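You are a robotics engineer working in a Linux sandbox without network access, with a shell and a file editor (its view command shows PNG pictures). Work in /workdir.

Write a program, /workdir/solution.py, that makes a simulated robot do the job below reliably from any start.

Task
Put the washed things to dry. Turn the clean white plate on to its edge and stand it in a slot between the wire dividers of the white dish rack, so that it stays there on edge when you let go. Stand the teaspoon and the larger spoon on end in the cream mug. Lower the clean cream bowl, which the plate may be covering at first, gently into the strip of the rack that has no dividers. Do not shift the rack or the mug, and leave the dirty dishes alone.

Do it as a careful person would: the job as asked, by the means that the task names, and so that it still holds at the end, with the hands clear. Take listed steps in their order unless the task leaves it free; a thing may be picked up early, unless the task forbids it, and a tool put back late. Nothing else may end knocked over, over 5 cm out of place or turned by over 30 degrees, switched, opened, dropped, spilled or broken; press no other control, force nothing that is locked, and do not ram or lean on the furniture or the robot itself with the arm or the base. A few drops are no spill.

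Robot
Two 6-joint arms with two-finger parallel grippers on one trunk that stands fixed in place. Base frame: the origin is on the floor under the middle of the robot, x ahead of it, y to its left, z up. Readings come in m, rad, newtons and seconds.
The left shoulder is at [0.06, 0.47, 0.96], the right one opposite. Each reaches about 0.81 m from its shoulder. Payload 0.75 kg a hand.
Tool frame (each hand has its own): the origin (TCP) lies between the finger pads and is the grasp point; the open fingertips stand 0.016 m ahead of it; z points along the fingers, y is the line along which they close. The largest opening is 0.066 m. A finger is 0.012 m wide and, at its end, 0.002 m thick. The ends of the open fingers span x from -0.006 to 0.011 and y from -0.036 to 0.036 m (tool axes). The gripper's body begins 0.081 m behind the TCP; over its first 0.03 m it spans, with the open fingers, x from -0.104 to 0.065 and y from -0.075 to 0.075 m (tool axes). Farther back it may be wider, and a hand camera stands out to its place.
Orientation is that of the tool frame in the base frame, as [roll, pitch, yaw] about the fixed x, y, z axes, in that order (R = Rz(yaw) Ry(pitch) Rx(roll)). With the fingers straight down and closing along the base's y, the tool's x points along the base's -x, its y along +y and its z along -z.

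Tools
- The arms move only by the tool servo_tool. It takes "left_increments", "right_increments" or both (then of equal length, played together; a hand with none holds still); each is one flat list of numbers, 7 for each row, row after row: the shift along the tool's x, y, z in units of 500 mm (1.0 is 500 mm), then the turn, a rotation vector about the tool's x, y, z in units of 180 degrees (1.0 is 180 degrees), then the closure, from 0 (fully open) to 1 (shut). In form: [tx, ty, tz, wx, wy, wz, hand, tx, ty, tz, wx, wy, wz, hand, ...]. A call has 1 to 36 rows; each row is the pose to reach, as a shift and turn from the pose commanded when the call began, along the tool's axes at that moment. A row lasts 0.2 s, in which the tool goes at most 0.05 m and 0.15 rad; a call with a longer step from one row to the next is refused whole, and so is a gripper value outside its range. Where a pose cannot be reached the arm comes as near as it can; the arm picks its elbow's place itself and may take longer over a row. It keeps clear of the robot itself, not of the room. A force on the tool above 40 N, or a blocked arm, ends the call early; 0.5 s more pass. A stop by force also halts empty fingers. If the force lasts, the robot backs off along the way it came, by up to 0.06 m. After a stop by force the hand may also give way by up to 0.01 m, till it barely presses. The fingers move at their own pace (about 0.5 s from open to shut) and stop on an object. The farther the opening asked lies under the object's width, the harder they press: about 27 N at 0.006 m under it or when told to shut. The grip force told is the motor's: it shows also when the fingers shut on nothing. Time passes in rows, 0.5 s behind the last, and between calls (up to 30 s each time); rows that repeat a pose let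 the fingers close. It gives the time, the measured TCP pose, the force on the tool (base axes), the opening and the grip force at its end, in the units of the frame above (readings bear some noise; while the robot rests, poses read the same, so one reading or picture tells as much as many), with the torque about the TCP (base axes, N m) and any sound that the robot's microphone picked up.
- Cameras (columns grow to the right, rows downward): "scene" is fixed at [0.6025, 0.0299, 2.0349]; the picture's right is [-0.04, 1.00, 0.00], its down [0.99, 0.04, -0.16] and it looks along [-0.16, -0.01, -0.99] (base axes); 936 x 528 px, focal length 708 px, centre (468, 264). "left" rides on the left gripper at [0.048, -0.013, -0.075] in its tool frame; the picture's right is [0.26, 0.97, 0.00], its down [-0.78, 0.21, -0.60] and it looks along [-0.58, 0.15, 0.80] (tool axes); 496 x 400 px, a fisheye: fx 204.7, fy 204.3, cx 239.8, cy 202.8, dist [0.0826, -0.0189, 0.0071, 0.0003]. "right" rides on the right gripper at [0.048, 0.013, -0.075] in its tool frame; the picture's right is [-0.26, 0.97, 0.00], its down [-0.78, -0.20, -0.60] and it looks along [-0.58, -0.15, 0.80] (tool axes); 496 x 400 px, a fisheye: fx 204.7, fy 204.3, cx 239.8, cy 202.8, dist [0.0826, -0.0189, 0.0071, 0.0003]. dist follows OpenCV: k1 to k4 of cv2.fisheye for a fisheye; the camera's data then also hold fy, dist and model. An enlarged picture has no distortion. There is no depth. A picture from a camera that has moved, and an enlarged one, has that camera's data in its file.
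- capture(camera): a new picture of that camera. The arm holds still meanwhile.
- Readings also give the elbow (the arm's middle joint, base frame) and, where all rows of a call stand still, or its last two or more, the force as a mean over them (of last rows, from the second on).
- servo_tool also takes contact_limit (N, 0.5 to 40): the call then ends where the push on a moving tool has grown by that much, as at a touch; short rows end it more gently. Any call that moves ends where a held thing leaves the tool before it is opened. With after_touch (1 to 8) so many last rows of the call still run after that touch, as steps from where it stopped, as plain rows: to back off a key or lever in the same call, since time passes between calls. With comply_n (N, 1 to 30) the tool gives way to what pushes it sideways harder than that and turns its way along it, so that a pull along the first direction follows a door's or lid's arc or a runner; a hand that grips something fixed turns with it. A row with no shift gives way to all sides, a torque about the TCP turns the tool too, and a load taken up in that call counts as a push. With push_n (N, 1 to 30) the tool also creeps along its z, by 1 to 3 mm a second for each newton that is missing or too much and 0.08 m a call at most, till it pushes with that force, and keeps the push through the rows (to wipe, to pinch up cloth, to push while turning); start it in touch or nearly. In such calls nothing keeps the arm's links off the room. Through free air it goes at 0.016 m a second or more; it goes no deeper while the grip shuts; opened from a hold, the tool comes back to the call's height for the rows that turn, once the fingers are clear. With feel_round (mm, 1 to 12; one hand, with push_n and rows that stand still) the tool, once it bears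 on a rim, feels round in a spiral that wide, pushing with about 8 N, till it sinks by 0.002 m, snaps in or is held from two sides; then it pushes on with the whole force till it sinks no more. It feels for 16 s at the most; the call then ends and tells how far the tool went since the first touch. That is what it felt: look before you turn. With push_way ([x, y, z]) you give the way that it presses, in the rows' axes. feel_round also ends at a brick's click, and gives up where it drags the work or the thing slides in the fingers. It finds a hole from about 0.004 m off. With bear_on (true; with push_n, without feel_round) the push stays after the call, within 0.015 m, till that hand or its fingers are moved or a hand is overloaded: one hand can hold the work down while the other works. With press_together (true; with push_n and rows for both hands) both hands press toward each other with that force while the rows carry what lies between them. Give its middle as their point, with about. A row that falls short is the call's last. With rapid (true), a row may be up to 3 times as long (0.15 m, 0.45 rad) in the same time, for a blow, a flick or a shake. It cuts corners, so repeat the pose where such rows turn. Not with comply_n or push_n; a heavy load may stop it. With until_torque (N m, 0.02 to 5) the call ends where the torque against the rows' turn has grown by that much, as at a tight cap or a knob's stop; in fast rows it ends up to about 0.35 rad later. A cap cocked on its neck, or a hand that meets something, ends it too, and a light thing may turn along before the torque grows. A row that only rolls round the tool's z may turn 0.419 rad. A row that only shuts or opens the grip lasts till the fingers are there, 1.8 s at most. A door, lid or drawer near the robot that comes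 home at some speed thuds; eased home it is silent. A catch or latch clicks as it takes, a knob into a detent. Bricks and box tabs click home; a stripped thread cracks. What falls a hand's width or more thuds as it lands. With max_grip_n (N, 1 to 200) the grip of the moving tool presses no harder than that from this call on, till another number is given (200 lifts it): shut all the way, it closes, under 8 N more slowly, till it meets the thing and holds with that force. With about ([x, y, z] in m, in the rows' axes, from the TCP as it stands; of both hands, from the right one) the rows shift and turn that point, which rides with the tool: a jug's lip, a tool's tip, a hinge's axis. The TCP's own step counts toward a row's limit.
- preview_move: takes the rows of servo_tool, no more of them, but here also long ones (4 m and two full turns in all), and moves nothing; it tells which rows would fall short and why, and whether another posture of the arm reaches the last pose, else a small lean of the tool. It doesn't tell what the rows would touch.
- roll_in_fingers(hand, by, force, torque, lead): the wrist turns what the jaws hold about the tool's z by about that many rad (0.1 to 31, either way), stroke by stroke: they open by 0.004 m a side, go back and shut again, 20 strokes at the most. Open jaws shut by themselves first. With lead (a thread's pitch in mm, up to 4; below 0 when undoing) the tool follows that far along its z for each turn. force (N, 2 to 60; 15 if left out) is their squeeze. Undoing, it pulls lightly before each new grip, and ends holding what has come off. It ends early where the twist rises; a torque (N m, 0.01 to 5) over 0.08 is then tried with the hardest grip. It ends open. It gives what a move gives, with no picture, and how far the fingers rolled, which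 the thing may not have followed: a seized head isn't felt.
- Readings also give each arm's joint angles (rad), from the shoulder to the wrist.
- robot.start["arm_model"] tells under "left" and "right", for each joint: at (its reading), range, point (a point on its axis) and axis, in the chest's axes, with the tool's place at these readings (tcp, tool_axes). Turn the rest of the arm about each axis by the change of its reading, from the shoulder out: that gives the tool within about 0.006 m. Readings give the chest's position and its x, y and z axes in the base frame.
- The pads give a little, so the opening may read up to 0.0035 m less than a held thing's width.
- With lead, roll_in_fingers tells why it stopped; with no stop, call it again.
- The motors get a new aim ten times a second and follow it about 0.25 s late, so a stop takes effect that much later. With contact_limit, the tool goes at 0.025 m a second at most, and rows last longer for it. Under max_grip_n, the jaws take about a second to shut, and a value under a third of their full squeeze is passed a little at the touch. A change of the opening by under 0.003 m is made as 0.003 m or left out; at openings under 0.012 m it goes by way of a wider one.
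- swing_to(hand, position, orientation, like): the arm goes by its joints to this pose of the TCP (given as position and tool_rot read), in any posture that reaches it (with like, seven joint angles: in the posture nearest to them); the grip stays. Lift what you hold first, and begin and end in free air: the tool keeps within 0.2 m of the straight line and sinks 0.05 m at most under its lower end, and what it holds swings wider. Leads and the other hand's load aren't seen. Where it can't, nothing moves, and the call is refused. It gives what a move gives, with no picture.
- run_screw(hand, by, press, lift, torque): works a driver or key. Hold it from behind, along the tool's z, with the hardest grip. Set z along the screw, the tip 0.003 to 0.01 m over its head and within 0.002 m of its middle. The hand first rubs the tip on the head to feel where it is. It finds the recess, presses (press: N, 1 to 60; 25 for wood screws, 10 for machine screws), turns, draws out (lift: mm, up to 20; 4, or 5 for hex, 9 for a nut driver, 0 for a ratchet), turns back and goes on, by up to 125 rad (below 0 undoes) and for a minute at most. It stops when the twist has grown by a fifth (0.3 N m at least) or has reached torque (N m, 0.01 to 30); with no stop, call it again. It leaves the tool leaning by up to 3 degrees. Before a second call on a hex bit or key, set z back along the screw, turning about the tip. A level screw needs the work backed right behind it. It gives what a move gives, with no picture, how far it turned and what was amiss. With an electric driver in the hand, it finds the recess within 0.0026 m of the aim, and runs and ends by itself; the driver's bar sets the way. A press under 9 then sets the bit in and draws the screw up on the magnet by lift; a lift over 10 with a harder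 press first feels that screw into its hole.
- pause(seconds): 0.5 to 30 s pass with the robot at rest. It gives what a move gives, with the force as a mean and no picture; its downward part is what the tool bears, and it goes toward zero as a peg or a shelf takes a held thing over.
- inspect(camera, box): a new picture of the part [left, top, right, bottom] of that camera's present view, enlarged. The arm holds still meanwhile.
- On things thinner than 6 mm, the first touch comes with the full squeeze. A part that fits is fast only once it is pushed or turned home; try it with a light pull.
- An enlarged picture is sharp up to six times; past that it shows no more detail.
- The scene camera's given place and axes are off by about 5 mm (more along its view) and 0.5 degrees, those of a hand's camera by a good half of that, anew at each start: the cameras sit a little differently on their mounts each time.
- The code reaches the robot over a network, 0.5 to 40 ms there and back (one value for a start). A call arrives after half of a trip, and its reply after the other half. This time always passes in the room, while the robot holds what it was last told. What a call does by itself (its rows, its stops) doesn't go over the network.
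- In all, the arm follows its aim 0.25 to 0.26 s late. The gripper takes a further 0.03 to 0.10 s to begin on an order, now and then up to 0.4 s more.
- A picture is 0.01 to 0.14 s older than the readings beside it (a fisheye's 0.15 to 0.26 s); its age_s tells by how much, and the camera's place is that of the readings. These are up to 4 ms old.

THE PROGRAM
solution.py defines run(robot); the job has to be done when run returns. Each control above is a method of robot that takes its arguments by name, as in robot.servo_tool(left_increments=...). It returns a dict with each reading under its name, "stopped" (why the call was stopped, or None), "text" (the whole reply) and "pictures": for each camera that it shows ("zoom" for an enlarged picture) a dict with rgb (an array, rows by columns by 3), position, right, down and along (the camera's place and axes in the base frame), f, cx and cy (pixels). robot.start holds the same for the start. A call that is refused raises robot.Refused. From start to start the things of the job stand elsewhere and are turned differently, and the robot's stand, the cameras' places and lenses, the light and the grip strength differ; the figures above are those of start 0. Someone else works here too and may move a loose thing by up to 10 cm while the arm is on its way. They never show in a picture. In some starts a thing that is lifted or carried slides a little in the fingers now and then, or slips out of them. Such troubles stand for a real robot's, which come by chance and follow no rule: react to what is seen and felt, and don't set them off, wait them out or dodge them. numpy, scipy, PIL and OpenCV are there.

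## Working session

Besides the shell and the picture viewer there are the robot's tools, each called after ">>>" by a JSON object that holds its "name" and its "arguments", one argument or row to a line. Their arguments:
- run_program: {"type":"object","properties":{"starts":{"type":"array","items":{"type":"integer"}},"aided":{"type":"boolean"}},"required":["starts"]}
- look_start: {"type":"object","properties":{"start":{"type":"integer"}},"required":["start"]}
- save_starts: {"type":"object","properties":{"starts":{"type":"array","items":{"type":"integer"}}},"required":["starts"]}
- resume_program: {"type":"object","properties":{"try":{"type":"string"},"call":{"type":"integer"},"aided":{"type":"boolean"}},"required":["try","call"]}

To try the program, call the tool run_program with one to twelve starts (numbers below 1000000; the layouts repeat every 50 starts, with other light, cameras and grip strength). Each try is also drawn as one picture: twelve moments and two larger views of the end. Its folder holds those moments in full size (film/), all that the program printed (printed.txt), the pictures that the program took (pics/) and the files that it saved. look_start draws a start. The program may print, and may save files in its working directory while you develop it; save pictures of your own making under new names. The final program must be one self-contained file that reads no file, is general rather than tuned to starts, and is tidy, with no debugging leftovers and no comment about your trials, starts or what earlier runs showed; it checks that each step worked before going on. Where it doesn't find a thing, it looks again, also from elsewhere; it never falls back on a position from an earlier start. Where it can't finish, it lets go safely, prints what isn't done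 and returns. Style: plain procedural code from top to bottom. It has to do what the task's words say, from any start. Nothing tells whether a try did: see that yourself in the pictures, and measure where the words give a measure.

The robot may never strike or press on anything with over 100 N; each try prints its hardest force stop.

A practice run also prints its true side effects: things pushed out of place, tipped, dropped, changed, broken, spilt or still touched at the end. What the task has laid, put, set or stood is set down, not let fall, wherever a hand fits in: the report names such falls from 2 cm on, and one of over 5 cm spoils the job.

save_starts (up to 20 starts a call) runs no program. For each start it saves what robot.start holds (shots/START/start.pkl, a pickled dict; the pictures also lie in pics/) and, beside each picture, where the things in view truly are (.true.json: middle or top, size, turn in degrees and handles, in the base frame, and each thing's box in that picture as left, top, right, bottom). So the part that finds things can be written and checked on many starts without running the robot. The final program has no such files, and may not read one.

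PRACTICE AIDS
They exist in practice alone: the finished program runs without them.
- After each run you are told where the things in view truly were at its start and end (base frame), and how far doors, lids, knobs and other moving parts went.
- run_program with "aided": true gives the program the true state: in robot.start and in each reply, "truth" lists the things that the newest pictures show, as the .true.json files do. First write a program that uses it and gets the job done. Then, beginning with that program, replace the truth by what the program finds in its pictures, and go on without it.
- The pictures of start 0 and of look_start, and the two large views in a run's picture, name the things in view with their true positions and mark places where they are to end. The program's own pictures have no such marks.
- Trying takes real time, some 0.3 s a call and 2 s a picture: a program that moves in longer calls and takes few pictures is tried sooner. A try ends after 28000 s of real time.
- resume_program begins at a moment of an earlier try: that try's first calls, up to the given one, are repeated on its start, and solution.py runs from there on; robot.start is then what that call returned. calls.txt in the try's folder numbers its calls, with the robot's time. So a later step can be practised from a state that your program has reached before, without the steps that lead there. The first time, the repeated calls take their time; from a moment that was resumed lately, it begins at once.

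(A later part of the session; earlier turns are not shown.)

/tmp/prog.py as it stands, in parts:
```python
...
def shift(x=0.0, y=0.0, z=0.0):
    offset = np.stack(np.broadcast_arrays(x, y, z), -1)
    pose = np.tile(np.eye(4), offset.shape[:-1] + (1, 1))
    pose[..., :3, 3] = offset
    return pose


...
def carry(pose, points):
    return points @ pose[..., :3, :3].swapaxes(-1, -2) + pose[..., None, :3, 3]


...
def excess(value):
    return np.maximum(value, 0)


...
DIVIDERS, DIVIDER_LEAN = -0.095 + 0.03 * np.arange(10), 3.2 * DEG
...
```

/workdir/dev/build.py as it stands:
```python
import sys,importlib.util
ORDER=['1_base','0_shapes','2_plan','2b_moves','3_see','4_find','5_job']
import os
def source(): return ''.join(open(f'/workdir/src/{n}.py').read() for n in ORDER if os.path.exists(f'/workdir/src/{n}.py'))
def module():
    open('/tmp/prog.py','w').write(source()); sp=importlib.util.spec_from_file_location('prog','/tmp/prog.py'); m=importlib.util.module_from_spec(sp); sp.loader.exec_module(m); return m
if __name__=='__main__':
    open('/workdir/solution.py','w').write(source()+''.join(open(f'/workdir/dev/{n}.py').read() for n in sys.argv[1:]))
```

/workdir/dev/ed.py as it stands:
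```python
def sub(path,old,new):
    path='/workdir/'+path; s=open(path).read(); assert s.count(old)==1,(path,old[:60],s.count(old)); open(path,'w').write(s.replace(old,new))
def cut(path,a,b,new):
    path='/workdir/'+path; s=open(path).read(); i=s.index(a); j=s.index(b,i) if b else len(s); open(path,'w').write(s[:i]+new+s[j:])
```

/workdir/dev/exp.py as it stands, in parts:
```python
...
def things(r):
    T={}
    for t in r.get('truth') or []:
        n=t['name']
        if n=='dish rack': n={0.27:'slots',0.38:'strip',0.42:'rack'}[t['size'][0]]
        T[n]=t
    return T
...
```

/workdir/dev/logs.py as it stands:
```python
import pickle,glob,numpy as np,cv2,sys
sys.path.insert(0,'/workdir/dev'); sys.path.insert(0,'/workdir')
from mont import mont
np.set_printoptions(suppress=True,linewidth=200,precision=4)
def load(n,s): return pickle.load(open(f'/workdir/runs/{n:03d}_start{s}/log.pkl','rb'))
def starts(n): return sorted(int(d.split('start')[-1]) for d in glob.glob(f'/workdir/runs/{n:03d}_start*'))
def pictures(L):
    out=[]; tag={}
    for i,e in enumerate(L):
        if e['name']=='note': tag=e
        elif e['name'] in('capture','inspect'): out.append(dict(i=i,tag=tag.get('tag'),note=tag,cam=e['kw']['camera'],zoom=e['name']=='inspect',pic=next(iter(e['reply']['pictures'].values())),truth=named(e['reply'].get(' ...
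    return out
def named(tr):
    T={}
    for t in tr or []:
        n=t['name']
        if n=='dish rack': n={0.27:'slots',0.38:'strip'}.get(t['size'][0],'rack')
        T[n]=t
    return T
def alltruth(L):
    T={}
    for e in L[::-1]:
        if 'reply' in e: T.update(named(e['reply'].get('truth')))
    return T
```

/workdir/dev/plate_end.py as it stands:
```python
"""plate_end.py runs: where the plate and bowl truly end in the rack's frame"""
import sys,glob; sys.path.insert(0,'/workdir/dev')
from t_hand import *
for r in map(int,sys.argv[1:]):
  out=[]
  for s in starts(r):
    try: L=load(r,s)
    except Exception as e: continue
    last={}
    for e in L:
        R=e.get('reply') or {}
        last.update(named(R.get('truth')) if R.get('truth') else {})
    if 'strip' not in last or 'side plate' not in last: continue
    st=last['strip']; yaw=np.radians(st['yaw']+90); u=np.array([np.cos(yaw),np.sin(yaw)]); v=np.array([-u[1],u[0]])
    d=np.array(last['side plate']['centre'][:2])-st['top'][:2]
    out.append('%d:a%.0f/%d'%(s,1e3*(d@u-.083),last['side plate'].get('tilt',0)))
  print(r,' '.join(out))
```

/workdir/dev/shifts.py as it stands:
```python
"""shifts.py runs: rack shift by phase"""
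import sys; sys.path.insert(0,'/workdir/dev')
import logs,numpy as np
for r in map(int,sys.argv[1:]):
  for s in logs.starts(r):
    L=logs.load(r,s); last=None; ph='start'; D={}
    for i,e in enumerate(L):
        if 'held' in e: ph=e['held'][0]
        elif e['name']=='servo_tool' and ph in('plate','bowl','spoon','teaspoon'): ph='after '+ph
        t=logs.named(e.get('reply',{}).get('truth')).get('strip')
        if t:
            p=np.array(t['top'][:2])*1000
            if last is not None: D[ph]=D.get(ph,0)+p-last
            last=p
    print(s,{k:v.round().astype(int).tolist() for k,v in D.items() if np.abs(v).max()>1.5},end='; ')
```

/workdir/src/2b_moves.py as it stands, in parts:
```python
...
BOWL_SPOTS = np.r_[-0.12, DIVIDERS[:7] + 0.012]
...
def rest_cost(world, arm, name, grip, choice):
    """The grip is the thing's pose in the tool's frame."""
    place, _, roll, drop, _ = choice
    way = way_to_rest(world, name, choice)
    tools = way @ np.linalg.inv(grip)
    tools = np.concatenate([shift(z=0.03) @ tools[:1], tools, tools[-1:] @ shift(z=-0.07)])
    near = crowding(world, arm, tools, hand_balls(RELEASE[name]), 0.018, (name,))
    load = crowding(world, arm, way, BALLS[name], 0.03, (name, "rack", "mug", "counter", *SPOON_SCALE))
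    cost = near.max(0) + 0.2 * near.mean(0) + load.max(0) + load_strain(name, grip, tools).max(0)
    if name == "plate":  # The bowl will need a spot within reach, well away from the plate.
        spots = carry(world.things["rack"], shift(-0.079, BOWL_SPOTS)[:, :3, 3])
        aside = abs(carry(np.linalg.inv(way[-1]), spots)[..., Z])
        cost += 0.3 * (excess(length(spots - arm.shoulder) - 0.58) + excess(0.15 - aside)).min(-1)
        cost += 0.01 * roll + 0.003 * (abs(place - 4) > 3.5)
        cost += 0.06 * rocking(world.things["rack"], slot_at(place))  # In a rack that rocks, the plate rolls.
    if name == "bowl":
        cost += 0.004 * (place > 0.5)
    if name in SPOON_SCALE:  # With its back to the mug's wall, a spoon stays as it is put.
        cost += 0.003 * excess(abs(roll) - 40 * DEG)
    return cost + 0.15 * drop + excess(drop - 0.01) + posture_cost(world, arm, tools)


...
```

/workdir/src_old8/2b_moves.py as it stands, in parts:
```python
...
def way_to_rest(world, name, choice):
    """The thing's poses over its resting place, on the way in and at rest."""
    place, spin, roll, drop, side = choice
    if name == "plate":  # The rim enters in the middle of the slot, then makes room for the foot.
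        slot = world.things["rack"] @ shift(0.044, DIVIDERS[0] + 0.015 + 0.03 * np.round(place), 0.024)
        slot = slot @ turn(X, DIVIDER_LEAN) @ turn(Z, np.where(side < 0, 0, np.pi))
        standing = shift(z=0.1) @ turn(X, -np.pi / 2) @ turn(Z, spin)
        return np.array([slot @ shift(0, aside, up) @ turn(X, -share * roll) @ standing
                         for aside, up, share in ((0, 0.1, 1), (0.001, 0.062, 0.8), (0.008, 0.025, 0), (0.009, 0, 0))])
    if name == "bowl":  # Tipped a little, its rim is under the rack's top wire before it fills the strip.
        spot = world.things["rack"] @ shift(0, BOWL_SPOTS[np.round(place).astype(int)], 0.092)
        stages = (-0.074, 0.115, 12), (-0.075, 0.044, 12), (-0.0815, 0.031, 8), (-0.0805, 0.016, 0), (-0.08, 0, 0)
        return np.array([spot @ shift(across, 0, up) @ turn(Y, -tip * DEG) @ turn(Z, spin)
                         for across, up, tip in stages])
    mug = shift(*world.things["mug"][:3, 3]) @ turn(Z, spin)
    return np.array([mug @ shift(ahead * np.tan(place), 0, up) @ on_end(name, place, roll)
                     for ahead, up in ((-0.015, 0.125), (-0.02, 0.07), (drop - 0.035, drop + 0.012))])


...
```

```bash
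cd /workdir; cp src_old8/2b_moves.py src/2b_moves.py; cat > /tmp/e5.py <<'E'
import sys; sys.path.insert(0,'/workdir/dev')
from ed import *
sub('src/2b_moves.py','''        spots = carry(world.things["rack"], shift(-0.079, BOWL_SPOTS)[:, :3, 3])
''','''        rack = world.things["rack"]
        spots = carry(rack, shift(-0.079, BOWL_SPOTS)[:, :3, 3])
''')
sub('src/2b_moves.py','''        cost += 0.01 * roll + 0.003 * (abs(place - 4) > 3.5)
''','''        cost += 0.01 * roll + 0.003 * (abs(place - 4) > 3.5)
        if rack[X, X] > 0.9 and rack[Y, X] > -0.03:  # The strip's left foot may be over the counter's edge.
            cost += 0.003 * excess(np.round(place) - 5)  # A plate near it would rock the rack and roll away.
''')
sub('src/2b_moves.py','shift(0.044, DIVIDERS[0]','shift(0.046, DIVIDERS[0]')
E
python3 /tmp/e5.py; python3 dev/build.py diag; awk 'length>120' src/*.py; diff src_old8/2b_moves.py src/2b_moves.py
```

```text
55c55
<         slot = world.things["rack"] @ shift(0.044, DIVIDERS[0] + 0.015 + 0.03 * np.round(place), 0.024)
---
>         slot = world.things["rack"] @ shift(0.046, DIVIDERS[0] + 0.015 + 0.03 * np.round(place), 0.024)
96c96,97
<         spots = carry(world.things["rack"], shift(-0.079, BOWL_SPOTS)[:, :3, 3])
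---
>         rack = world.things["rack"]
>         spots = carry(rack, shift(-0.079, BOWL_SPOTS)[:, :3, 3])
99a101,102
>         if rack[X, X] > 0.9 and rack[Y, X] > -0.03:  # The strip's left foot may be over the counter's edge.
>             cost += 0.003 * excess(np.round(place) - 5)  # A plate near it would rock the rack and roll away.
```

>>> {"name": "run_program", "arguments": {
  "starts": [140,137,190,187,141,192,194,173,168,154],
  "aided": true
}}

```text
start 140: the program ran to its end; ended at 685 s after 560 calls; force stops 0; side effects: none; picture: runs/045_start140/film.png
truly, at the start (base frame, m): side plate middle [0.46, 0.43, 0.972], turned -90.0 degrees; dish rack top [0.435, 0.089, 0.924], turned -87.0 degrees; teaspoon middle [0.348, -0.233, 0.907], turned -1.0 degrees; drying mug top [0.501, -0.253, 0.907], turned -79.0 degrees; spoon middle [0.309, -0.295, 0.909], turned -180.0 degrees; cereal bowl middle [0.46, 0.43, 0.934], turned -90.0 degrees; dish rack top [0.306, 0.041, 0.924], turned -87.0 degrees; dish rack middle [0.389, 0.046, 0.963], turned -87.0 degrees; dish cloth middle [0.39, -0.697, 0.904], its own corners [[0.253, -0.58, 0.903], [0.267, -0.831, 0.904], [0.526, -0.817, 0.905], [0.509, -0.561, 0.903]], 100% lying open; mug middle [0.504, -0.271, 0.947], turned -79.0 degrees; front ring knob middle [0.613, -0.309, 0.913], turned to 0.0 degrees (shut 0.0, open 270.0)
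truly, at the end (base frame, m): side plate middle [0.437, 0.104, 1.02], turned -5.0 degrees; dish rack top [0.435, 0.087, 0.924], turned -87.0 degrees; teaspoon middle [0.492, -0.229, 0.973], turned -109.0 degrees; drying mug top [0.501, -0.253, 0.907], turned -79.0 degrees; spoon middle [0.534, -0.263, 0.991], turned 160.0 degrees; cereal bowl middle [0.321, -0.083, 0.958], turned 178.0 degrees; dish rack top [0.306, 0.04, 0.924], turned -87.0 degrees; spray bottle trigger middle [0.364, 0.711, 1.125], turned to -0.0 degrees (shut 0.0, open 20.0); spray bottle middle [0.4, 0.705, 1.035], turned -10.0 degrees; mug middle [0.504, -0.271, 0.947], turned -79.0 degrees; front ring knob middle [0.613, -0.309, 0.913], turned to 0.0 degrees (shut 0.0, open 270.0); dishwasher program dial middle [0.263, -0.363, 0.782], turned to 0.0 degrees (shut 0.0, open 240.0)
truly, parts that move: front ring knob turns from 0 (shut) to 270 (open) degrees: 0 at the start, 0 to 0 on the way, 0 at the end; dishwasher program dial turns from 0 (shut) to 240 (open) degrees: 0 at the start, 0 to 0 on the way, 0 at the end; spray bottle trigger turns from 0 (shut) to 20 (open) degrees: -0 at the start, -0 to -0 on the way, -0 at the end; back ring knob turns from 0 (shut) to 270 (open) degrees: 0 at the start, 0 to 0 on the way, 0 at the end; kitchen scale tare button slides from 0 (shut) to 2 (open) mm: -0 at the start, -0 to -0 on the way, -0 at the end; top drawer slides from 0 (shut) to 475 (open) mm: 0 at the start, 0 to 0 on the way, 0 at the end; second drawer slides from 0 (shut) to 475 (open) mm: 0 at the start, 0 to 0 on the way, 0 at the end; kettle switch turns from 0 (shut) to 14 (open) degrees: 0 at the start, 0 to 0 on the way, 0 at the end

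start 137: the program ran to its end; ended at 637 s after 486 calls; force stops 0; side effects: none; picture: runs/045_start137/film.png
truly, at the start (base frame, m): side plate middle [0.46, 0.38, 0.972], turned -90.0 degrees; dish rack top [0.433, 0.077, 0.924], turned -90.0 degrees; teaspoon middle [0.334, -0.276, 0.907], turned -10.0 degrees; drying mug top [0.503, -0.365, 0.907], turned -126.0 degrees; spoon middle [0.309, -0.345, 0.909], turned -180.0 degrees; dish rack top [0.302, 0.036, 0.924], turned -90.0 degrees; mug middle [0.493, -0.38, 0.947], turned -126.0 degrees; dish rack middle [0.385, 0.037, 0.963], turned -90.0 degrees; dish cloth middle [0.39, -0.747, 0.904], its own corners [[0.253, -0.63, 0.903], [0.267, -0.881, 0.904], [0.526, -0.867, 0.905], [0.509, -0.611, 0.903]], 100% lying open; front ring knob middle [0.613, -0.359, 0.913], turned to 0.0 degrees (shut 0.0, open 270.0)
truly, at the end (base frame, m): side plate middle [0.42, 0.095, 1.02], turned -7.0 degrees; dish rack top [0.433, 0.077, 0.924], turned -90.0 degrees; teaspoon middle [0.509, -0.335, 0.974], turned -109.0 degrees; drying mug top [0.502, -0.362, 0.907], turned -127.0 degrees; spoon middle [0.516, -0.388, 0.985], turned 138.0 degrees; cereal bowl middle [0.309, -0.088, 0.958], turned -163.0 degrees; dish rack top [0.302, 0.036, 0.924], turned -90.0 degrees; spray bottle trigger middle [0.364, 0.661, 1.125], turned to -0.0 degrees (shut 0.0, open 20.0); spray bottle middle [0.4, 0.655, 1.035], turned -10.0 degrees; mug middle [0.491, -0.376, 0.947], turned -127.0 degrees; kitchen scale tare button middle [0.299, 0.765, 0.919], slid to -0.0 (shut 0.0, open 0.002); front ring knob middle [0.613, -0.359, 0.913], turned to 0.0 degrees (shut 0.0, open 270.0); dishwasher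 program dial middle [0.263, -0.413, 0.782], turned to 0.0 degrees (shut 0.0, open 240.0)
truly, parts that move: front ring knob turns from 0 (shut) to 270 (open) degrees: 0 at the start, 0 to 0 on the way, 0 at the end; spray bottle trigger turns from 0 (shut) to 20 (open) degrees: -0 at the start, -0 to -0 on the way, -0 at the end; kitchen scale tare button slides from 0 (shut) to 2 (open) mm: -0 at the start, -0 to -0 on the way, -0 at the end; back ring knob turns from 0 (shut) to 270 (open) degrees: 0 at the start, 0 to 0 on the way, 0 at the end; dishwasher program dial turns from 0 (shut) to 240 (open) degrees: 0 at the start, 0 to 0 on the way, 0 at the end; top drawer slides from 0 (shut) to 475 (open) mm: 0 at the start, 0 to 0 on the way, 0 at the end; kettle switch turns from 0 (shut) to 14 (open) degrees: 0 at the start, 0 to 0 on the way, 0 at the end; second drawer slides from 0 (shut) to 475 (open) mm: 0 at the start, 0 to 0 on the way, 0 at the end

start 190: the program ran to its end; ended at 721 s after 573 calls; force stops 0; side effects: none; picture: runs/045_start190/film.png
truly, at the start (base frame, m): side plate middle [0.46, 0.43, 0.972], turned -90.0 degrees; dish rack top [0.435, 0.089, 0.924], turned -87.0 degrees; teaspoon middle [0.348, -0.233, 0.907], turned -1.0 degrees; drying mug top [0.501, -0.253, 0.907], turned -79.0 degrees; spoon middle [0.309, -0.295, 0.909], turned -180.0 degrees; cereal bowl middle [0.46, 0.43, 0.934], turned -90.0 degrees; dish rack top [0.306, 0.041, 0.924], turned -87.0 degrees; dish rack middle [0.389, 0.046, 0.963], turned -87.0 degrees; dish cloth middle [0.39, -0.697, 0.904], its own corners [[0.253, -0.58, 0.903], [0.267, -0.831, 0.904], [0.526, -0.817, 0.905], [0.509, -0.561, 0.903]],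 100% lying open; mug middle [0.504, -0.271, 0.947], turned -79.0 degrees; front ring knob middle [0.613, -0.309, 0.913], turned to 0.0 degrees (shut 0.0, open 270.0)
truly, at the end (base frame, m): side plate middle [0.44, 0.105, 1.02], turned -5.0 degrees; dish rack top [0.435, 0.088, 0.924], turned -87.0 degrees; teaspoon middle [0.498, -0.23, 0.972], turned -90.0 degrees; drying mug top [0.501, -0.253, 0.907], turned -79.0 degrees; spoon middle [0.48, -0.236, 0.983], turned -48.0 degrees; cereal bowl middle [0.319, -0.08, 0.958], turned -178.0 degrees; dish rack top [0.306, 0.041, 0.924], turned -87.0 degrees; spray bottle trigger middle [0.364, 0.711, 1.125], turned to -0.0 degrees (shut 0.0, open 20.0); spray bottle middle [0.4, 0.705, 1.035], turned -10.0 degrees; mug middle [0.504, -0.271, 0.947], turned -79.0 degrees; front ring knob middle [0.613, -0.309, 0.913], turned to 0.0 degrees (shut 0.0, open 270.0); dishwasher program dial middle [0.263, -0.363, 0.782], turned to 0.0 degrees (shut 0.0, open 240.0)
truly, parts that move: front ring knob turns from 0 (shut) to 270 (open) degrees: 0 at the start, 0 to 0 on the way, 0 at the end; dishwasher program dial turns from 0 (shut) to 240 (open) degrees: 0 at the start, 0 to 0 on the way, 0 at the end; spray bottle trigger turns from 0 (shut) to 20 (open) degrees: -0 at the start, -0 to -0 on the way, -0 at the end; back ring knob turns from 0 (shut) to 270 (open) degrees: 0 at the start, 0 to 0 on the way, 0 at the end; kitchen scale tare button slides from 0 (shut) to 2 (open) mm: -0 at the start, -0 to -0 on the way, -0 at the end; top drawer slides from 0 (shut) to 475 (open) mm: 0 at the start, 0 to 0 on the way, 0 at the end; second drawer slides from 0 (shut) to 475 (open) mm: 0 at the start, 0 to 0 on the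 way, 0 at the end; kettle switch turns from 0 (shut) to 14 (open) degrees: 0 at the start, 0 to 0 on the way, 0 at the end

start 187: the program ran to its end; ended at 640 s after 504 calls; force stops 0; side effects: none; picture: runs/045_start187/film.png
truly, at the start (base frame, m): side plate middle [0.46, 0.38, 0.972], turned -90.0 degrees; dish rack top [0.433, 0.077, 0.924], turned -90.0 degrees; teaspoon middle [0.334, -0.276, 0.907], turned -10.0 degrees; drying mug top [0.503, -0.365, 0.907], turned -126.0 degrees; spoon middle [0.309, -0.345, 0.909], turned -180.0 degrees; dish rack top [0.302, 0.036, 0.924], turned -90.0 degrees; spray bottle middle [0.4, 0.655, 1.035], turned -10.0 degrees; mug middle [0.493, -0.38, 0.947], turned -126.0 degrees; kitchen scale tare button middle [0.299, 0.765, 0.919], slid to -0.0 (shut 0.0, open 0.002); dish cloth middle [0.39, -0.747, 0.904], its own corners [[0.253, -0.63, 0.903], [0.267, -0.881, 0.904], [0.526, -0.867, 0.905], [0.509, -0.611, 0.903]], 100% lying open; kitchen scale middle [0.385, 0.82, 0.909], turned -90.0 degrees; kettle switch middle [0.596, 0.718, 0.938], turned to 0.0 degrees (shut 0.0, open 14.0)
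truly, at the end (base frame, m): side plate middle [0.426, 0.094, 1.021], turned -6.0 degrees; dish rack top [0.433, 0.077, 0.924], turned -89.0 degrees; teaspoon middle [0.494, -0.342, 0.973], turned -71.0 degrees; drying mug top [0.503, -0.365, 0.907], turned -126.0 degrees; spoon middle [0.512, -0.402, 0.994], turned 85.0 degrees; cereal bowl middle [0.311, -0.088, 0.958], turned -159.0 degrees; dish rack top [0.302, 0.036, 0.924], turned -89.0 degrees; spray bottle middle [0.4, 0.655, 1.035], turned -10.0 degrees; mug middle [0.493, -0.38, 0.947], turned -126.0 degrees; kitchen scale tare button middle [0.299, 0.765, 0.919], slid to -0.0 (shut 0.0, open 0.002); front ring knob middle [0.613, -0.359, 0.913], turned to 0.0 degrees (shut 0.0, open 270.0)
truly, parts that move: kitchen scale tare button slides from 0 (shut) to 2 (open) mm: -0 at the start, -0 to -0 on the way, -0 at the end; kettle switch turns from 0 (shut) to 14 (open) degrees: 0 at the start, 0 to 0 on the way, 0 at the end; front ring knob turns from 0 (shut) to 270 (open) degrees: 0 at the start, 0 to 0 on the way, 0 at the end; spray bottle trigger turns from 0 (shut) to 20 (open) degrees: -0 at the start, -0 to -0 on the way, -0 at the end; back ring knob turns from 0 (shut) to 270 (open) degrees: 0 at the start, 0 to 0 on the way, 0 at the end; dishwasher program dial turns from 0 (shut) to 240 (open) degrees: 0 at the start, 0 to 0 on the way, 0 at the end; top drawer slides from 0 (shut) to 475 (open) mm: 0 at the start, 0 to 0 on the way, 0 at the end; second drawer slides from 0 (shut) to 475 (open) mm: 0 at the start, 0 to 0 on the way, 0 at the end

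start 141: the program ran to its end; ended at 649 s after 493 calls; force stops 0; side effects: none; picture: runs/045_start141/film.png
truly, at the start (base frame, m): side plate middle [0.46, 0.43, 0.972], turned -90.0 degrees; dish rack top [0.448, 0.09, 0.924], turned -90.0 degrees; teaspoon middle [0.325, -0.369, 0.907], turned -163.0 degrees; drying mug top [0.477, -0.359, 0.907], turned -96.0 degrees; spoon middle [0.309, -0.295, 0.909], turned -180.0 degrees; cereal bowl middle [0.46, 0.43, 0.934], turned -90.0 degrees; dish rack top [0.317, 0.05, 0.924], turned -90.0 degrees; spray bottle trigger middle [0.364, 0.711, 1.125], turned to -0.0 degrees (shut 0.0, open 20.0); mug middle [0.475, -0.377, 0.947], turned -96.0 degrees; spray bottle middle [0.4, 0.705, 1.035], turned -10.0 degrees; dish cloth middle [0.39, -0.697, 0.904], its own corners [[0.253, -0.58, 0.903], [0.267, -0.831, 0.904], [0.526, -0.817, 0.905], [0.509, -0.561, 0.903]], 100% lying open; kitchen scale tare button middle [0.299, 0.815, 0.919], slid to -0.0 (shut 0.0, open 0.002); front ring knob middle [0.613, -0.309, 0.913], turned to 0.0 degrees (shut 0.0, open 270.0)
truly, at the end (base frame, m): side plate middle [0.449, 0.106, 1.02], turned -8.0 degrees; dish rack top [0.448, 0.089, 0.924], turned -90.0 degrees; teaspoon middle [0.498, -0.368, 0.972], turned 154.0 degrees; drying mug top [0.477, -0.359, 0.907], turned -96.0 degrees; spoon middle [0.5, -0.344, 0.983], turned -158.0 degrees; cereal bowl middle [0.324, -0.077, 0.958], turned 179.0 degrees; dish rack top [0.317, 0.049, 0.924], turned -90.0 degrees; spray bottle trigger middle [0.364, 0.711, 1.125], turned to -0.0 degrees (shut 0.0, open 20.0); mug middle [0.475, -0.377, 0.947], turned -96.0 degrees; spray bottle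 middle [0.4, 0.705, 1.035], turned -10.0 degrees; front ring knob middle [0.613, -0.309, 0.913], turned to 0.0 degrees (shut 0.0, open 270.0); dishwasher program dial middle [0.263, -0.363, 0.782], turned to 0.0 degrees (shut 0.0, open 240.0)
truly, parts that move: spray bottle trigger turns from 0 (shut) to 20 (open) degrees: -0 at the start, -0 to -0 on the way, -0 at the end; kitchen scale tare button slides from 0 (shut) to 2 (open) mm: -0 at the start, -0 to -0 on the way, -0 at the end; front ring knob turns from 0 (shut) to 270 (open) degrees: 0 at the start, 0 to 0 on the way, 0 at the end; dishwasher program dial turns from 0 (shut) to 240 (open) degrees: 0 at the start, 0 to 0 on the way, 0 at the end; back ring knob turns from 0 (shut) to 270 (open) degrees: 0 at the start, 0 to 0 on the way, 0 at the end; top drawer slides from 0 (shut) to 475 (open) mm: 0 at the start, 0 to 0 on the way, 0 at the end; second drawer slides from 0 (shut) to 475 (open) mm: 0 at the start, 0 to 0 on the way, 0 at the end; kettle switch turns from 0 (shut) to 14 (open) degrees: 0 at the start, 0 to 0 on the way, 0 at the end

start 192: the program ran to its end; ended at 790 s after 611 calls; force stops 0; side effects: none; picture: runs/045_start192/film.png
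truly, at the start (base frame, m): side plate middle [0.46, 0.38, 0.972], turned -90.0 degrees; teaspoon middle [0.37, -0.32, 0.907], turned -180.0 degrees; drying mug top [0.48, -0.3, 0.907], turned -90.0 degrees; spoon middle [0.309, -0.345, 0.909], turned -180.0 degrees; dish rack top [0.308, 0.033, 0.924], turned -88.0 degrees; dish rack middle [0.391, 0.036, 0.963], turned -88.0 degrees; mug middle [0.48, -0.318, 0.947], turned -90.0 degrees; dish cloth middle [0.39, -0.747, 0.904], its own corners [[0.253, -0.63, 0.903], [0.267, -0.881, 0.904], [0.526, -0.867, 0.905], [0.509, -0.611, 0.903]], 100% lying open; front ring knob middle [0.613, -0.359, 0.913], turned to 0.0 degrees (shut 0.0, open 270.0)
truly, at the end (base frame, m): side plate middle [0.433, 0.095, 1.021], turned -3.0 degrees; dish rack top [0.437, 0.078, 0.924], turned -88.0 degrees; teaspoon middle [0.482, -0.277, 0.972], turned -102.0 degrees; drying mug top [0.48, -0.3, 0.907], turned -90.0 degrees; spoon middle [0.475, -0.273, 0.983], turned -86.0 degrees; cereal bowl middle [0.32, -0.093, 0.958], turned -142.0 degrees; dish rack top [0.308, 0.033, 0.924], turned -88.0 degrees; spray bottle trigger middle [0.364, 0.661, 1.125], turned to -0.0 degrees (shut 0.0, open 20.0); spray bottle middle [0.4, 0.655, 1.035], turned -10.0 degrees; mug middle [0.48, -0.318, 0.947], turned -90.0 degrees; front ring knob middle [0.613, -0.359, 0.913], turned to 0.0 degrees (shut 0.0, open 270.0); dishwasher program dial middle [0.263, -0.413, 0.782], turned to 0.0 degrees (shut 0.0, open 240.0)
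truly, parts that move: front ring knob turns from 0 (shut) to 270 (open) degrees: 0 at the start, 0 to 0 on the way, 0 at the end; dishwasher program dial turns from 0 (shut) to 240 (open) degrees: 0 at the start, 0 to 0 on the way, 0 at the end; spray bottle trigger turns from 0 (shut) to 20 (open) degrees: -0 at the start, -0 to -0 on the way, -0 at the end; kitchen scale tare button slides from 0 (shut) to 2 (open) mm: -0 at the start, -0 to -0 on the way, -0 at the end; back ring knob turns from 0 (shut) to 270 (open) degrees: 0 at the start, 0 to 0 on the way, 0 at the end; top drawer slides from 0 (shut) to 475 (open) mm: 0 at the start, 0 to 0 on the way, 0 at the end; kettle switch turns from 0 (shut) to 14 (open) degrees: 0 at the start, 0 to 0 on the way, 0 at the end; second drawer slides from 0 (shut) to 475 (open) mm: 0 at the start, 0 to 0 on the way, 0 at the end

start 194: the program ran to its end; ended at 600 s after 485 calls; force stops 0; side effects: none; picture: runs/045_start194/film.png
truly, at the start (base frame, m): side plate middle [0.51, 0.43, 0.972], turned -90.0 degrees; teaspoon middle [0.362, -0.213, 0.907], turned 20.0 degrees; drying mug top [0.548, -0.312, 0.907], turned -175.0 degrees; spoon middle [0.359, -0.295, 0.909], turned -180.0 degrees; cereal bowl middle [0.51, 0.43, 0.934], turned -90.0 degrees; dish rack top [0.361, 0.069, 0.924], turned -87.0 degrees; dish rack middle [0.444, 0.074, 0.963], turned -87.0 degrees; mug middle [0.53, -0.314, 0.947], turned -175.0 degrees; dish cloth middle [0.44, -0.697, 0.904], its own corners [[0.303, -0.58, 0.903], [0.317, -0.831, 0.904], [0.576, -0.817, 0.905], [0.559, -0.561, 0.903]], 100% lying open; dishwasher program dial middle [0.313, -0.363, 0.782], turned to 0.0 degrees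 (shut 0.0, open 240.0); dishwasher power button middle [0.322, -0.305, 0.776], slid to -0.0 (shut 0.0, open 0.002)
truly, at the end (base frame, m): side plate middle [0.494, 0.134, 1.02], turned -4.0 degrees; dish rack top [0.49, 0.116, 0.924], turned -87.0 degrees; teaspoon middle [0.548, -0.293, 0.97], turned -99.0 degrees; drying mug top [0.548, -0.312, 0.907], turned -175.0 degrees; spoon middle [0.562, -0.289, 0.983], turned -107.0 degrees; cereal bowl middle [0.374, -0.057, 0.958], turned -169.0 degrees; dish rack top [0.361, 0.069, 0.924], turned -87.0 degrees; spray bottle trigger middle [0.414, 0.711, 1.125], turned to -0.0 degrees (shut 0.0, open 20.0); spray bottle middle [0.45, 0.705, 1.035], turned -10.0 degrees; mug middle [0.53, -0.314, 0.947], turned -175.0 degrees; front ring knob middle [0.663, -0.309, 0.913], turned to 0.0 degrees (shut 0.0, open 270.0)
truly, parts that move: dishwasher program dial turns from 0 (shut) to 240 (open) degrees: 0 at the start, 0 to 0 on the way, 0 at the end; dishwasher power button slides from 0 (shut) to 2 (open) mm: -0 at the start, -0 to -0 on the way, -0 at the end; dishwasher start button slides from 0 (shut) to 2 (open) mm: -0 at the start, -0 to -0 on the way, -0 at the end; spray bottle trigger turns from 0 (shut) to 20 (open) degrees: -0 at the start, -0 to -0 on the way, -0 at the end; kitchen scale tare button slides from 0 (shut) to 2 (open) mm: -0 at the start, -0 to -0 on the way, -0 at the end; back ring knob turns from 0 (shut) to 270 (open) degrees: 0 at the start, 0 to 0 on the way, 0 at the end; front ring knob turns from 0 (shut) to 270 (open) degrees: 0 at the start, 0 to 0 on the way, 0 at the end; kettle switch turns from 0 (shut) to 14 (open) degrees: 0 at the start, 0 to 0 on the way, 0 at the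 end

start 173: the program ran to its end; ended at 661 s after 525 calls; force stops 0; side effects: none; picture: runs/045_start173/film.png
truly, at the start (base frame, m): side plate middle [0.51, 0.43, 0.972], turned -90.0 degrees; dish rack top [0.483, 0.108, 0.924], turned -89.0 degrees; teaspoon middle [0.382, -0.388, 0.907], turned -37.0 degrees; drying mug top [0.524, -0.318, 0.907], turned -73.0 degrees; spoon middle [0.359, -0.295, 0.909], turned -180.0 degrees; cereal bowl middle [0.51, 0.43, 0.934], turned -90.0 degrees; dish rack top [0.353, 0.066, 0.924], turned -89.0 degrees; mug middle [0.529, -0.335, 0.947], turned -73.0 degrees; dish rack middle [0.436, 0.067, 0.963], turned -89.0 degrees; dish cloth middle [0.44, -0.697, 0.904], its own corners [[0.303, -0.58, 0.903], [0.317, -0.831, 0.904], [0.576, -0.817, 0.905], [0.559, -0.561, 0.903]], 100% lying open; dishwasher program dial middle [0.313, -0.363, 0.782], turned to 0.0 degrees (shut 0.0, open 240.0); dishwasher start button middle [0.322, -0.641, 0.776], slid to -0.0 (shut 0.0, open 0.002); dishwasher power button middle [0.322, -0.305, 0.776], slid to -0.0 (shut 0.0, open 0.002)
truly, at the end (base frame, m): side plate middle [0.481, 0.124, 1.021], turned -6.0 degrees; dish rack top [0.483, 0.107, 0.924], turned -89.0 degrees; teaspoon middle [0.525, -0.299, 0.969], turned -101.0 degrees; drying mug top [0.524, -0.318, 0.907], turned -73.0 degrees; spoon middle [0.528, -0.298, 0.987], turned -99.0 degrees; cereal bowl middle [0.362, -0.059, 0.958], turned -167.0 degrees; dish rack top [0.353, 0.065, 0.924], turned -89.0 degrees; spray bottle trigger middle [0.414, 0.711, 1.125], turned to -0.0 degrees (shut 0.0, open 20.0); spray bottle middle [0.45, 0.705, 1.035], turned -10.0 degrees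; mug middle [0.529, -0.335, 0.947], turned -73.0 degrees; front ring knob middle [0.663, -0.309, 0.913], turned to 0.0 degrees (shut 0.0, open 270.0)
truly, parts that move: dishwasher program dial turns from 0 (shut) to 240 (open) degrees: 0 at the start, 0 to 0 on the way, 0 at the end; dishwasher start button slides from 0 (shut) to 2 (open) mm: -0 at the start, -0 to -0 on the way, -0 at the end; dishwasher power button slides from 0 (shut) to 2 (open) mm: -0 at the start, -0 to -0 on the way, -0 at the end; spray bottle trigger turns from 0 (shut) to 20 (open) degrees: -0 at the start, -0 to -0 on the way, -0 at the end; kitchen scale tare button slides from 0 (shut) to 2 (open) mm: -0 at the start, -0 to -0 on the way, -0 at the end; back ring knob turns from 0 (shut) to 270 (open) degrees: 0 at the start, 0 to 0 on the way, 0 at the end; front ring knob turns from 0 (shut) to 270 (open) degrees: 0 at the start, 0 to 0 on the way, 0 at the end; top drawer slides from 0 (shut) to 475 (open) mm: 0 at the start, 0 to 0 on the way, 0 at the end

start 168: the program ran to its end; ended at 624 s after 487 calls; force stops 0; side effects: none; picture: runs/045_start168/film.png
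truly, at the start (base frame, m): side plate middle [0.46, 0.33, 0.972], turned -90.0 degrees; dish rack top [0.433, -0.019, 0.924], turned -86.0 degrees; teaspoon middle [0.37, -0.37, 0.907], turned -180.0 degrees; spoon middle [0.309, -0.395, 0.909], turned -180.0 degrees; cereal bowl middle [0.46, 0.33, 0.934], turned -90.0 degrees; dish rack top [0.305, -0.068, 0.924], turned -86.0 degrees; spray bottle trigger middle [0.364, 0.611, 1.125], turned to -0.0 degrees (shut 0.0, open 20.0); spray bottle middle [0.4, 0.605, 1.035], turned -10.0 degrees; mug middle [0.493, -0.469, 0.947], turned 172.0 degrees; kitchen scale tare button middle [0.299, 0.715, 0.919], slid to -0.0 (shut 0.0, open 0.002); dishwasher program dial middle [0.263, -0.463, 0.782], turned to 0.0 degrees (shut 0.0, open 240.0); dishwasher power button middle [0.272, -0.405, 0.776], slid to -0.0 (shut 0.0, open 0.002); kitchen scale middle [0.385, 0.77, 0.909], turned -90.0 degrees; front ring knob middle [0.613, -0.409, 0.913], turned to 0.0 degrees (shut 0.0, open 270.0); kettle switch middle [0.596, 0.668, 0.938], turned to 0.0 degrees (shut 0.0, open 14.0); dish cloth middle [0.39, -0.797, 0.904], its own corners [[0.253, -0.68, 0.903], [0.267, -0.931, 0.904], [0.526, -0.917, 0.905], [0.509, -0.661, 0.903]], 100% lying open
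truly, at the end (base frame, m): side plate middle [0.401, 0.092, 1.015], turned -10.0 degrees; dish rack top [0.431, -0.018, 0.925], turned -86.0 degrees; teaspoon middle [0.521, -0.458, 0.967], turned -81.0 degrees; drying mug top [0.511, -0.471, 0.907], turned 172.0 degrees; spoon middle [0.538, -0.469, 0.983], turned 176.0 degrees; cereal bowl middle [0.312, -0.125, 0.956], turned 129.0 degrees; dish rack top [0.303, -0.067, 0.919], turned -86.0 degrees; spray bottle trigger middle [0.364, 0.611, 1.125], turned to -0.0 degrees (shut 0.0, open 20.0); mug middle [0.493, -0.468, 0.947], turned 172.0 degrees; spray bottle middle [0.4, 0.605, 1.035], turned -10.0 degrees; front ring knob middle [0.613, -0.409, 0.913], turned to 0.0 degrees (shut 0.0, open 270.0); dishwasher program dial middle [0.263, -0.463, 0.782], turned to 0.0 degrees (shut 0.0, open 240.0)
truly, parts that move: spray bottle trigger turns from 0 (shut) to 20 (open) degrees: -0 at the start, -0 to -0 on the way, -0 at the end; kitchen scale tare button slides from 0 (shut) to 2 (open) mm: -0 at the start, -0 to -0 on the way, -0 at the end; dishwasher program dial turns from 0 (shut) to 240 (open) degrees: 0 at the start, 0 to 0 on the way, 0 at the end; dishwasher power button slides from 0 (shut) to 2 (open) mm: -0 at the start, -0 to -0 on the way, -0 at the end; front ring knob turns from 0 (shut) to 270 (open) degrees: 0 at the start, 0 to 0 on the way, 0 at the end; kettle switch turns from 0 (shut) to 14 (open) degrees: 0 at the start, 0 to 0 on the way, 0 at the end; back ring knob turns from 0 (shut) to 270 (open) degrees: 0 at the start, 0 to 0 on the way, 0 at the end; top drawer slides from 0 (shut) to 475 (open) mm: 0 at the start, 0 to 0 on the way, 0 at the end

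start 154: the program ran to its end; ended at 675 s after 505 calls; force stops 0; side effects: none; picture: runs/045_start154/film.png
truly, at the start (base frame, m): side plate middle [0.46, 0.43, 0.972], turned -90.0 degrees; dish rack top [0.448, 0.09, 0.924], turned -90.0 degrees; teaspoon middle [0.339, -0.353, 0.907], turned -4.0 degrees; drying mug top [0.509, -0.291, 0.907], turned -175.0 degrees; spoon middle [0.309, -0.295, 0.909], turned -180.0 degrees; dish rack top [0.317, 0.05, 0.924], turned -90.0 degrees; spray bottle trigger middle [0.364, 0.711, 1.125], turned to -0.0 degrees (shut 0.0, open 20.0); spray bottle middle [0.4, 0.705, 1.035], turned -10.0 degrees; mug middle [0.491, -0.293, 0.947], turned -175.0 degrees; dish cloth middle [0.39, -0.697, 0.904], its own corners [[0.253, -0.58, 0.903], [0.267, -0.831, 0.904], [0.526, -0.817, 0.905], [0.509, -0.561, 0.903]], 100% lying open; kitchen scale tare button middle [0.299, 0.815, 0.919], slid to -0.0 (shut 0.0, open 0.002); front ring knob middle [0.613, -0.309, 0.913], turned to 0.0 degrees (shut 0.0, open 270.0)
truly, at the end (base frame, m): side plate middle [0.455, 0.101, 1.02], turned -8.0 degrees; dish rack top [0.448, 0.083, 0.924], turned -91.0 degrees; teaspoon middle [0.5, -0.265, 0.974], turned -74.0 degrees; drying mug top [0.509, -0.291, 0.907], turned -175.0 degrees; spoon middle [0.529, -0.273, 0.983], turned -131.0 degrees; cereal bowl middle [0.322, -0.077, 0.958], turned -145.0 degrees; dish rack top [0.317, 0.045, 0.924], turned -91.0 degrees; spray bottle middle [0.4, 0.705, 1.035], turned -10.0 degrees; mug middle [0.491, -0.292, 0.947], turned -175.0 degrees; front ring knob middle [0.613, -0.309, 0.913], turned to 0.0 degrees (shut 0.0, open 270.0)
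truly, parts that move: spray bottle trigger turns from 0 (shut) to 20 (open) degrees: -0 at the start, -0 to -0 on the way, -0 at the end; kitchen scale tare button slides from 0 (shut) to 2 (open) mm: -0 at the start, -0 to -0 on the way, -0 at the end; front ring knob turns from 0 (shut) to 270 (open) degrees: 0 at the start, 0 to 0 on the way, 0 at the end; dishwasher program dial turns from 0 (shut) to 240 (open) degrees: 0 at the start, 0 to 0 on the way, 0 at the end; back ring knob turns from 0 (shut) to 270 (open) degrees: 0 at the start, 0 to 0 on the way, 0 at the end; top drawer slides from 0 (shut) to 475 (open) mm: 0 at the start, 0 to 0 on the way, 0 at the end; second drawer slides from 0 (shut) to 475 (open) mm: 0 at the start, 0 to 0 on the way, 0 at the end; kettle switch turns from 0 (shut) to 14 (open) degrees: 0 at the start, 0 to 0 on the way, 0 at the end
```

```bash
cd /workdir; grep -H "Trouble\|PLACE spoon\|NOT IN" runs/045_start*/out.txt | sed 's/runs.045_start//; s/.out.txt//' | cut -c1-130; python3 dev/shifts.py 45; echo; python3 dev/plate_end.py 45; cat dev/inmug.py; python3 dev/inmug.py 38 39 44 45 2>&1 | cut -c1-400
```

```text
137:410 IN PLACE spoon 0.59 err [ 5  5 -5] true [0.516, -0.388, 0.985] 58
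140:484 IN PLACE spoon 0.61 err [-1  4 -1] true [0.534, -0.263, 0.991] 65
141:418 IN PLACE spoon 0.67 err [-4 -3 -2] true [0.5, -0.344, 0.983] 55
154:404 IN PLACE spoon 0.66 err [ 3  5 -1] true [0.529, -0.273, 0.983] 55
154:Trouble: the bowl has been moved
168:412 IN PLACE spoon 0.66 err [1 7 0] true [0.538, -0.469, 0.983] 56
173:Trouble: the right arm stopped in row 3 (right hand): the held thing left the tool; the commanded pose is now the measured one
173:460 IN PLACE spoon 0.53 err [0 9 3] true [0.528, -0.298, 0.987] 60
187:425 IN PLACE spoon 0.57 err [ 6 14 -2] true [0.512, -0.402, 0.994] 69
190:492 IN PLACE spoon 0.41 err [ 5 -2 -2] true [0.48, -0.236, 0.983] 55
192:494 IN PLACE spoon 0.56 err [ 3 -2 -1] true [0.475, -0.273, 0.983] 56
192:Trouble: the bowl has been moved
192:Trouble: the bowl is not where it was
194:407 IN PLACE spoon 0.67 err [ 0 -2  0] true [0.562, -0.289, 0.983] 57
137 {}; 140 {'after plate': [1, -2]}; 141 {}; 154 {'after plate': [0, -3], 'bowl': [0, -2]}; 168 {}; 173 {}; 187 {}; 190 {}; 192 {}; 194 {}; 
45 137:a35/81 140:a51/81 141:a49/81 154:a54/81 168:a26/84 173:a46/81 187:a42/81 190:a54/81 192:a44/81 194:a53/81
"""inmug.py runs: final spoon places relative to the mug"""
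import sys,re,glob,pickle; sys.path.insert(0,'/workdir/dev')
import numpy as np, logs
rows=[]
for r in map(int,sys.argv[1:]):
  for s in logs.starts(r):
    L=logs.load(r,s); T={}; before=None; rel=None
    for e in L:
        T.update(logs.named(e.get('reply',{}).get('truth')))
        if 'held' in e and e['held'][0]=='spoon' and all(k in T for k in('mug','spoon','teaspoon')):
            if T['spoon']['centre'][2]>1.11: before=np.array(T['teaspoon']['centre'])
            rel=np.array(T['spoon']['centre']); ry=T['spoon']['yaw']
    if before is None or T['spoon']['centre'][2]<.96 or T['teaspoon']['centre'][2]<.95: continue
    m=T['mug']; c=np.array(m['centre'])[:2]-.018*np.array([np.cos(np.radians(m['yaw'])),np.sin(np.radians(m['yaw']))])
    f=lambda p:complex(*(np.array(p)[:2]-c))*1000
    a,b,b0=f(T['spoon']['centre']),f(T['teaspoon']['centre']),f(before)
    rows.append((abs(np.angle(f(rel)/b0,deg=True)),abs(a),T['spoon']['centre'][2],abs(b),T['teaspoon']['centre'][2],s))
for i,r in enumerate(sorted(rows)): print('%3.0f° spo %2.0f %.3f tea %2.0f %.3f %3d'%r,end=' | ' if i%3<2 else '\n')
 12° spo 27 0.983 tea 26 0.973 140 |  14° spo 27 0.983 tea 26 0.973 119 |  17° spo 27 0.983 tea 24 0.972 141
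 19° spo 27 0.983 tea 19 0.970 194 |  22° spo 27 0.983 tea 23 0.971  45 |  22° spo 27 0.983 tea 23 0.972 192
 24° spo 20 0.987 tea 19 0.969 173 |  26° spo 27 0.984 tea 22 0.969 130 |  33° spo 27 0.984 tea 23 0.971 147
 33° spo 27 0.983 tea 23 0.971 148 |  36° spo 27 0.983 tea 24 0.972 145 |  46° spo 27 0.983 tea 23 0.972 190
 49° spo 28 0.983 tea 24 0.972 144 |  52° spo 27 0.983 tea 16 0.967 168 |  52° spo 28 0.984 tea 21 0.971 123
 53° spo 26 0.983 tea 28 0.974 195 |  53° spo 27 0.983 tea 21 0.971 129 |  54° spo 26 0.983 tea 24 0.972 118
 54° spo 27 0.983 tea 21 0.971 138 |  55° spo 26 0.983 tea 26 0.973 120 |  59° spo 32 0.996 tea 19 0.966 136
 62° spo 26 0.984 tea 14 0.965  95 |  65° spo 28 0.983 tea 23 0.972 141 |  66° spo 29 0.984 tea 20 0.970 133
 69° spo 27 0.983 tea 27 0.974 154 |  74° spo 27 0.983 tea 26 0.973 139 |  76° spo 28 0.984 tea 25 0.973 142
 77° spo 31 0.987 tea 22 0.969 122 |  87° spo 29 0.984 tea 25 0.972 125 |  88° spo 34 0.988 tea 28 0.974 132
 92° spo 27 0.983 tea 24 0.972 134 |  96° spo 39 0.995 tea 21 0.970 126 | 102° spo 28 0.983 tea 23 0.972 146
109° spo 37 0.992 tea 12 0.965 127 | 113° spo 35 0.991 tea 26 0.973 140 | 116° spo 33 0.987 tea 26 0.972 128
124° spo 27 0.983 tea 24 0.971 143 | 126° spo 30 0.985 tea 28 0.974 137 | 126° spo 29 0.984 tea 20 0.969 124
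137° spo 28 0.984 tea 22 0.969 121 | 156° spo 34 0.989 tea 29 0.976 137 | 163° spo 38 0.994 tea 25 0.973 187
166° spo 36 0.991 tea 26 0.974 131 | 176° spo 28 0.984 tea 21 0.970 135 | 
```

```bash
cd /workdir; python3 - <<'E'
import pickle
S=pickle.load(open('/tmp/layouts.pkl','rb'))
for k in('drying mug','mug','spoon','teaspoon'): print(S[40].get(k))
E
for s in 187 140 141; do grep "choose" runs/045_start$s/out.txt | tail -7 | head -4 | cut -c1-120; echo; done
```

```text
{'name': 'drying mug', 'top': [0.501, -0.253, 0.907], 'size': [0.051, 0.051], 'yaw': -79.0}
{'name': 'mug', 'centre': [0.504, -0.271, 0.947], 'size': [0.116, 0.078, 0.095], 'yaw': -79.0, 'tilt': 0, 'foot_top_z': [0.9, 0.995], 'handles': [[0.515, -0.323, 0.955]]}
{'name': 'spoon', 'centre': [0.309, -0.295, 0.909], 'size': [0.189, 0.039, 0.018], 'yaw': -180.0, 'tilt': 0, 'foot_top_z': [0.9, 0.918], 'handles': [[0.335, -0.295, 0.908]]}
{'name': 'teaspoon', 'centre': [0.348, -0.233, 0.907], 'size': [0.14, 0.029, 0.014], 'yaw': -1.0, 'tilt': 0, 'foot_top_z': [0.9, 0.914], 'handles': [[0.329, -0.233, 0.907]]}
232 choose 0.000 [0.29 1.68 0.11 0.   0.  ]
295 choose 0.002 [-0.05  0.05  0.17  0.   -1.    0.42 -1.7  -0.57  0.    0.  ]
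344 choose 0.001 [ 0.42 -1.51 -0.67  0.    0.  ]
363 choose 0.000 [ 0.32 -1.56 -0.7   0.    0.  ]

293 choose 0.000 [0.25 2.06 0.7  0.   0.  ]
355 choose 0.002 [-0.03  0.01 -0.01 -0.    0.14  0.2   0.72 -0.31  0.    0.  ]
402 choose 0.001 [ 0.3  -0.72 -0.69  0.    0.  ]
421 choose 0.000 [ 0.23 -0.57 -0.7   0.    0.  ]

225 choose 0.001 [ 0.36 -0.43 -0.1   0.01  0.  ]
290 choose 0.001 [-0.04  0.05  0.03  0.    0.19  0.17 -0.12  0.64  0.    0.  ]
336 choose 0.000 [0.4  0.54 0.36 0.   0.  ]
354 choose 0.000 [0.38 0.51 0.47 0.   0.  ]
```

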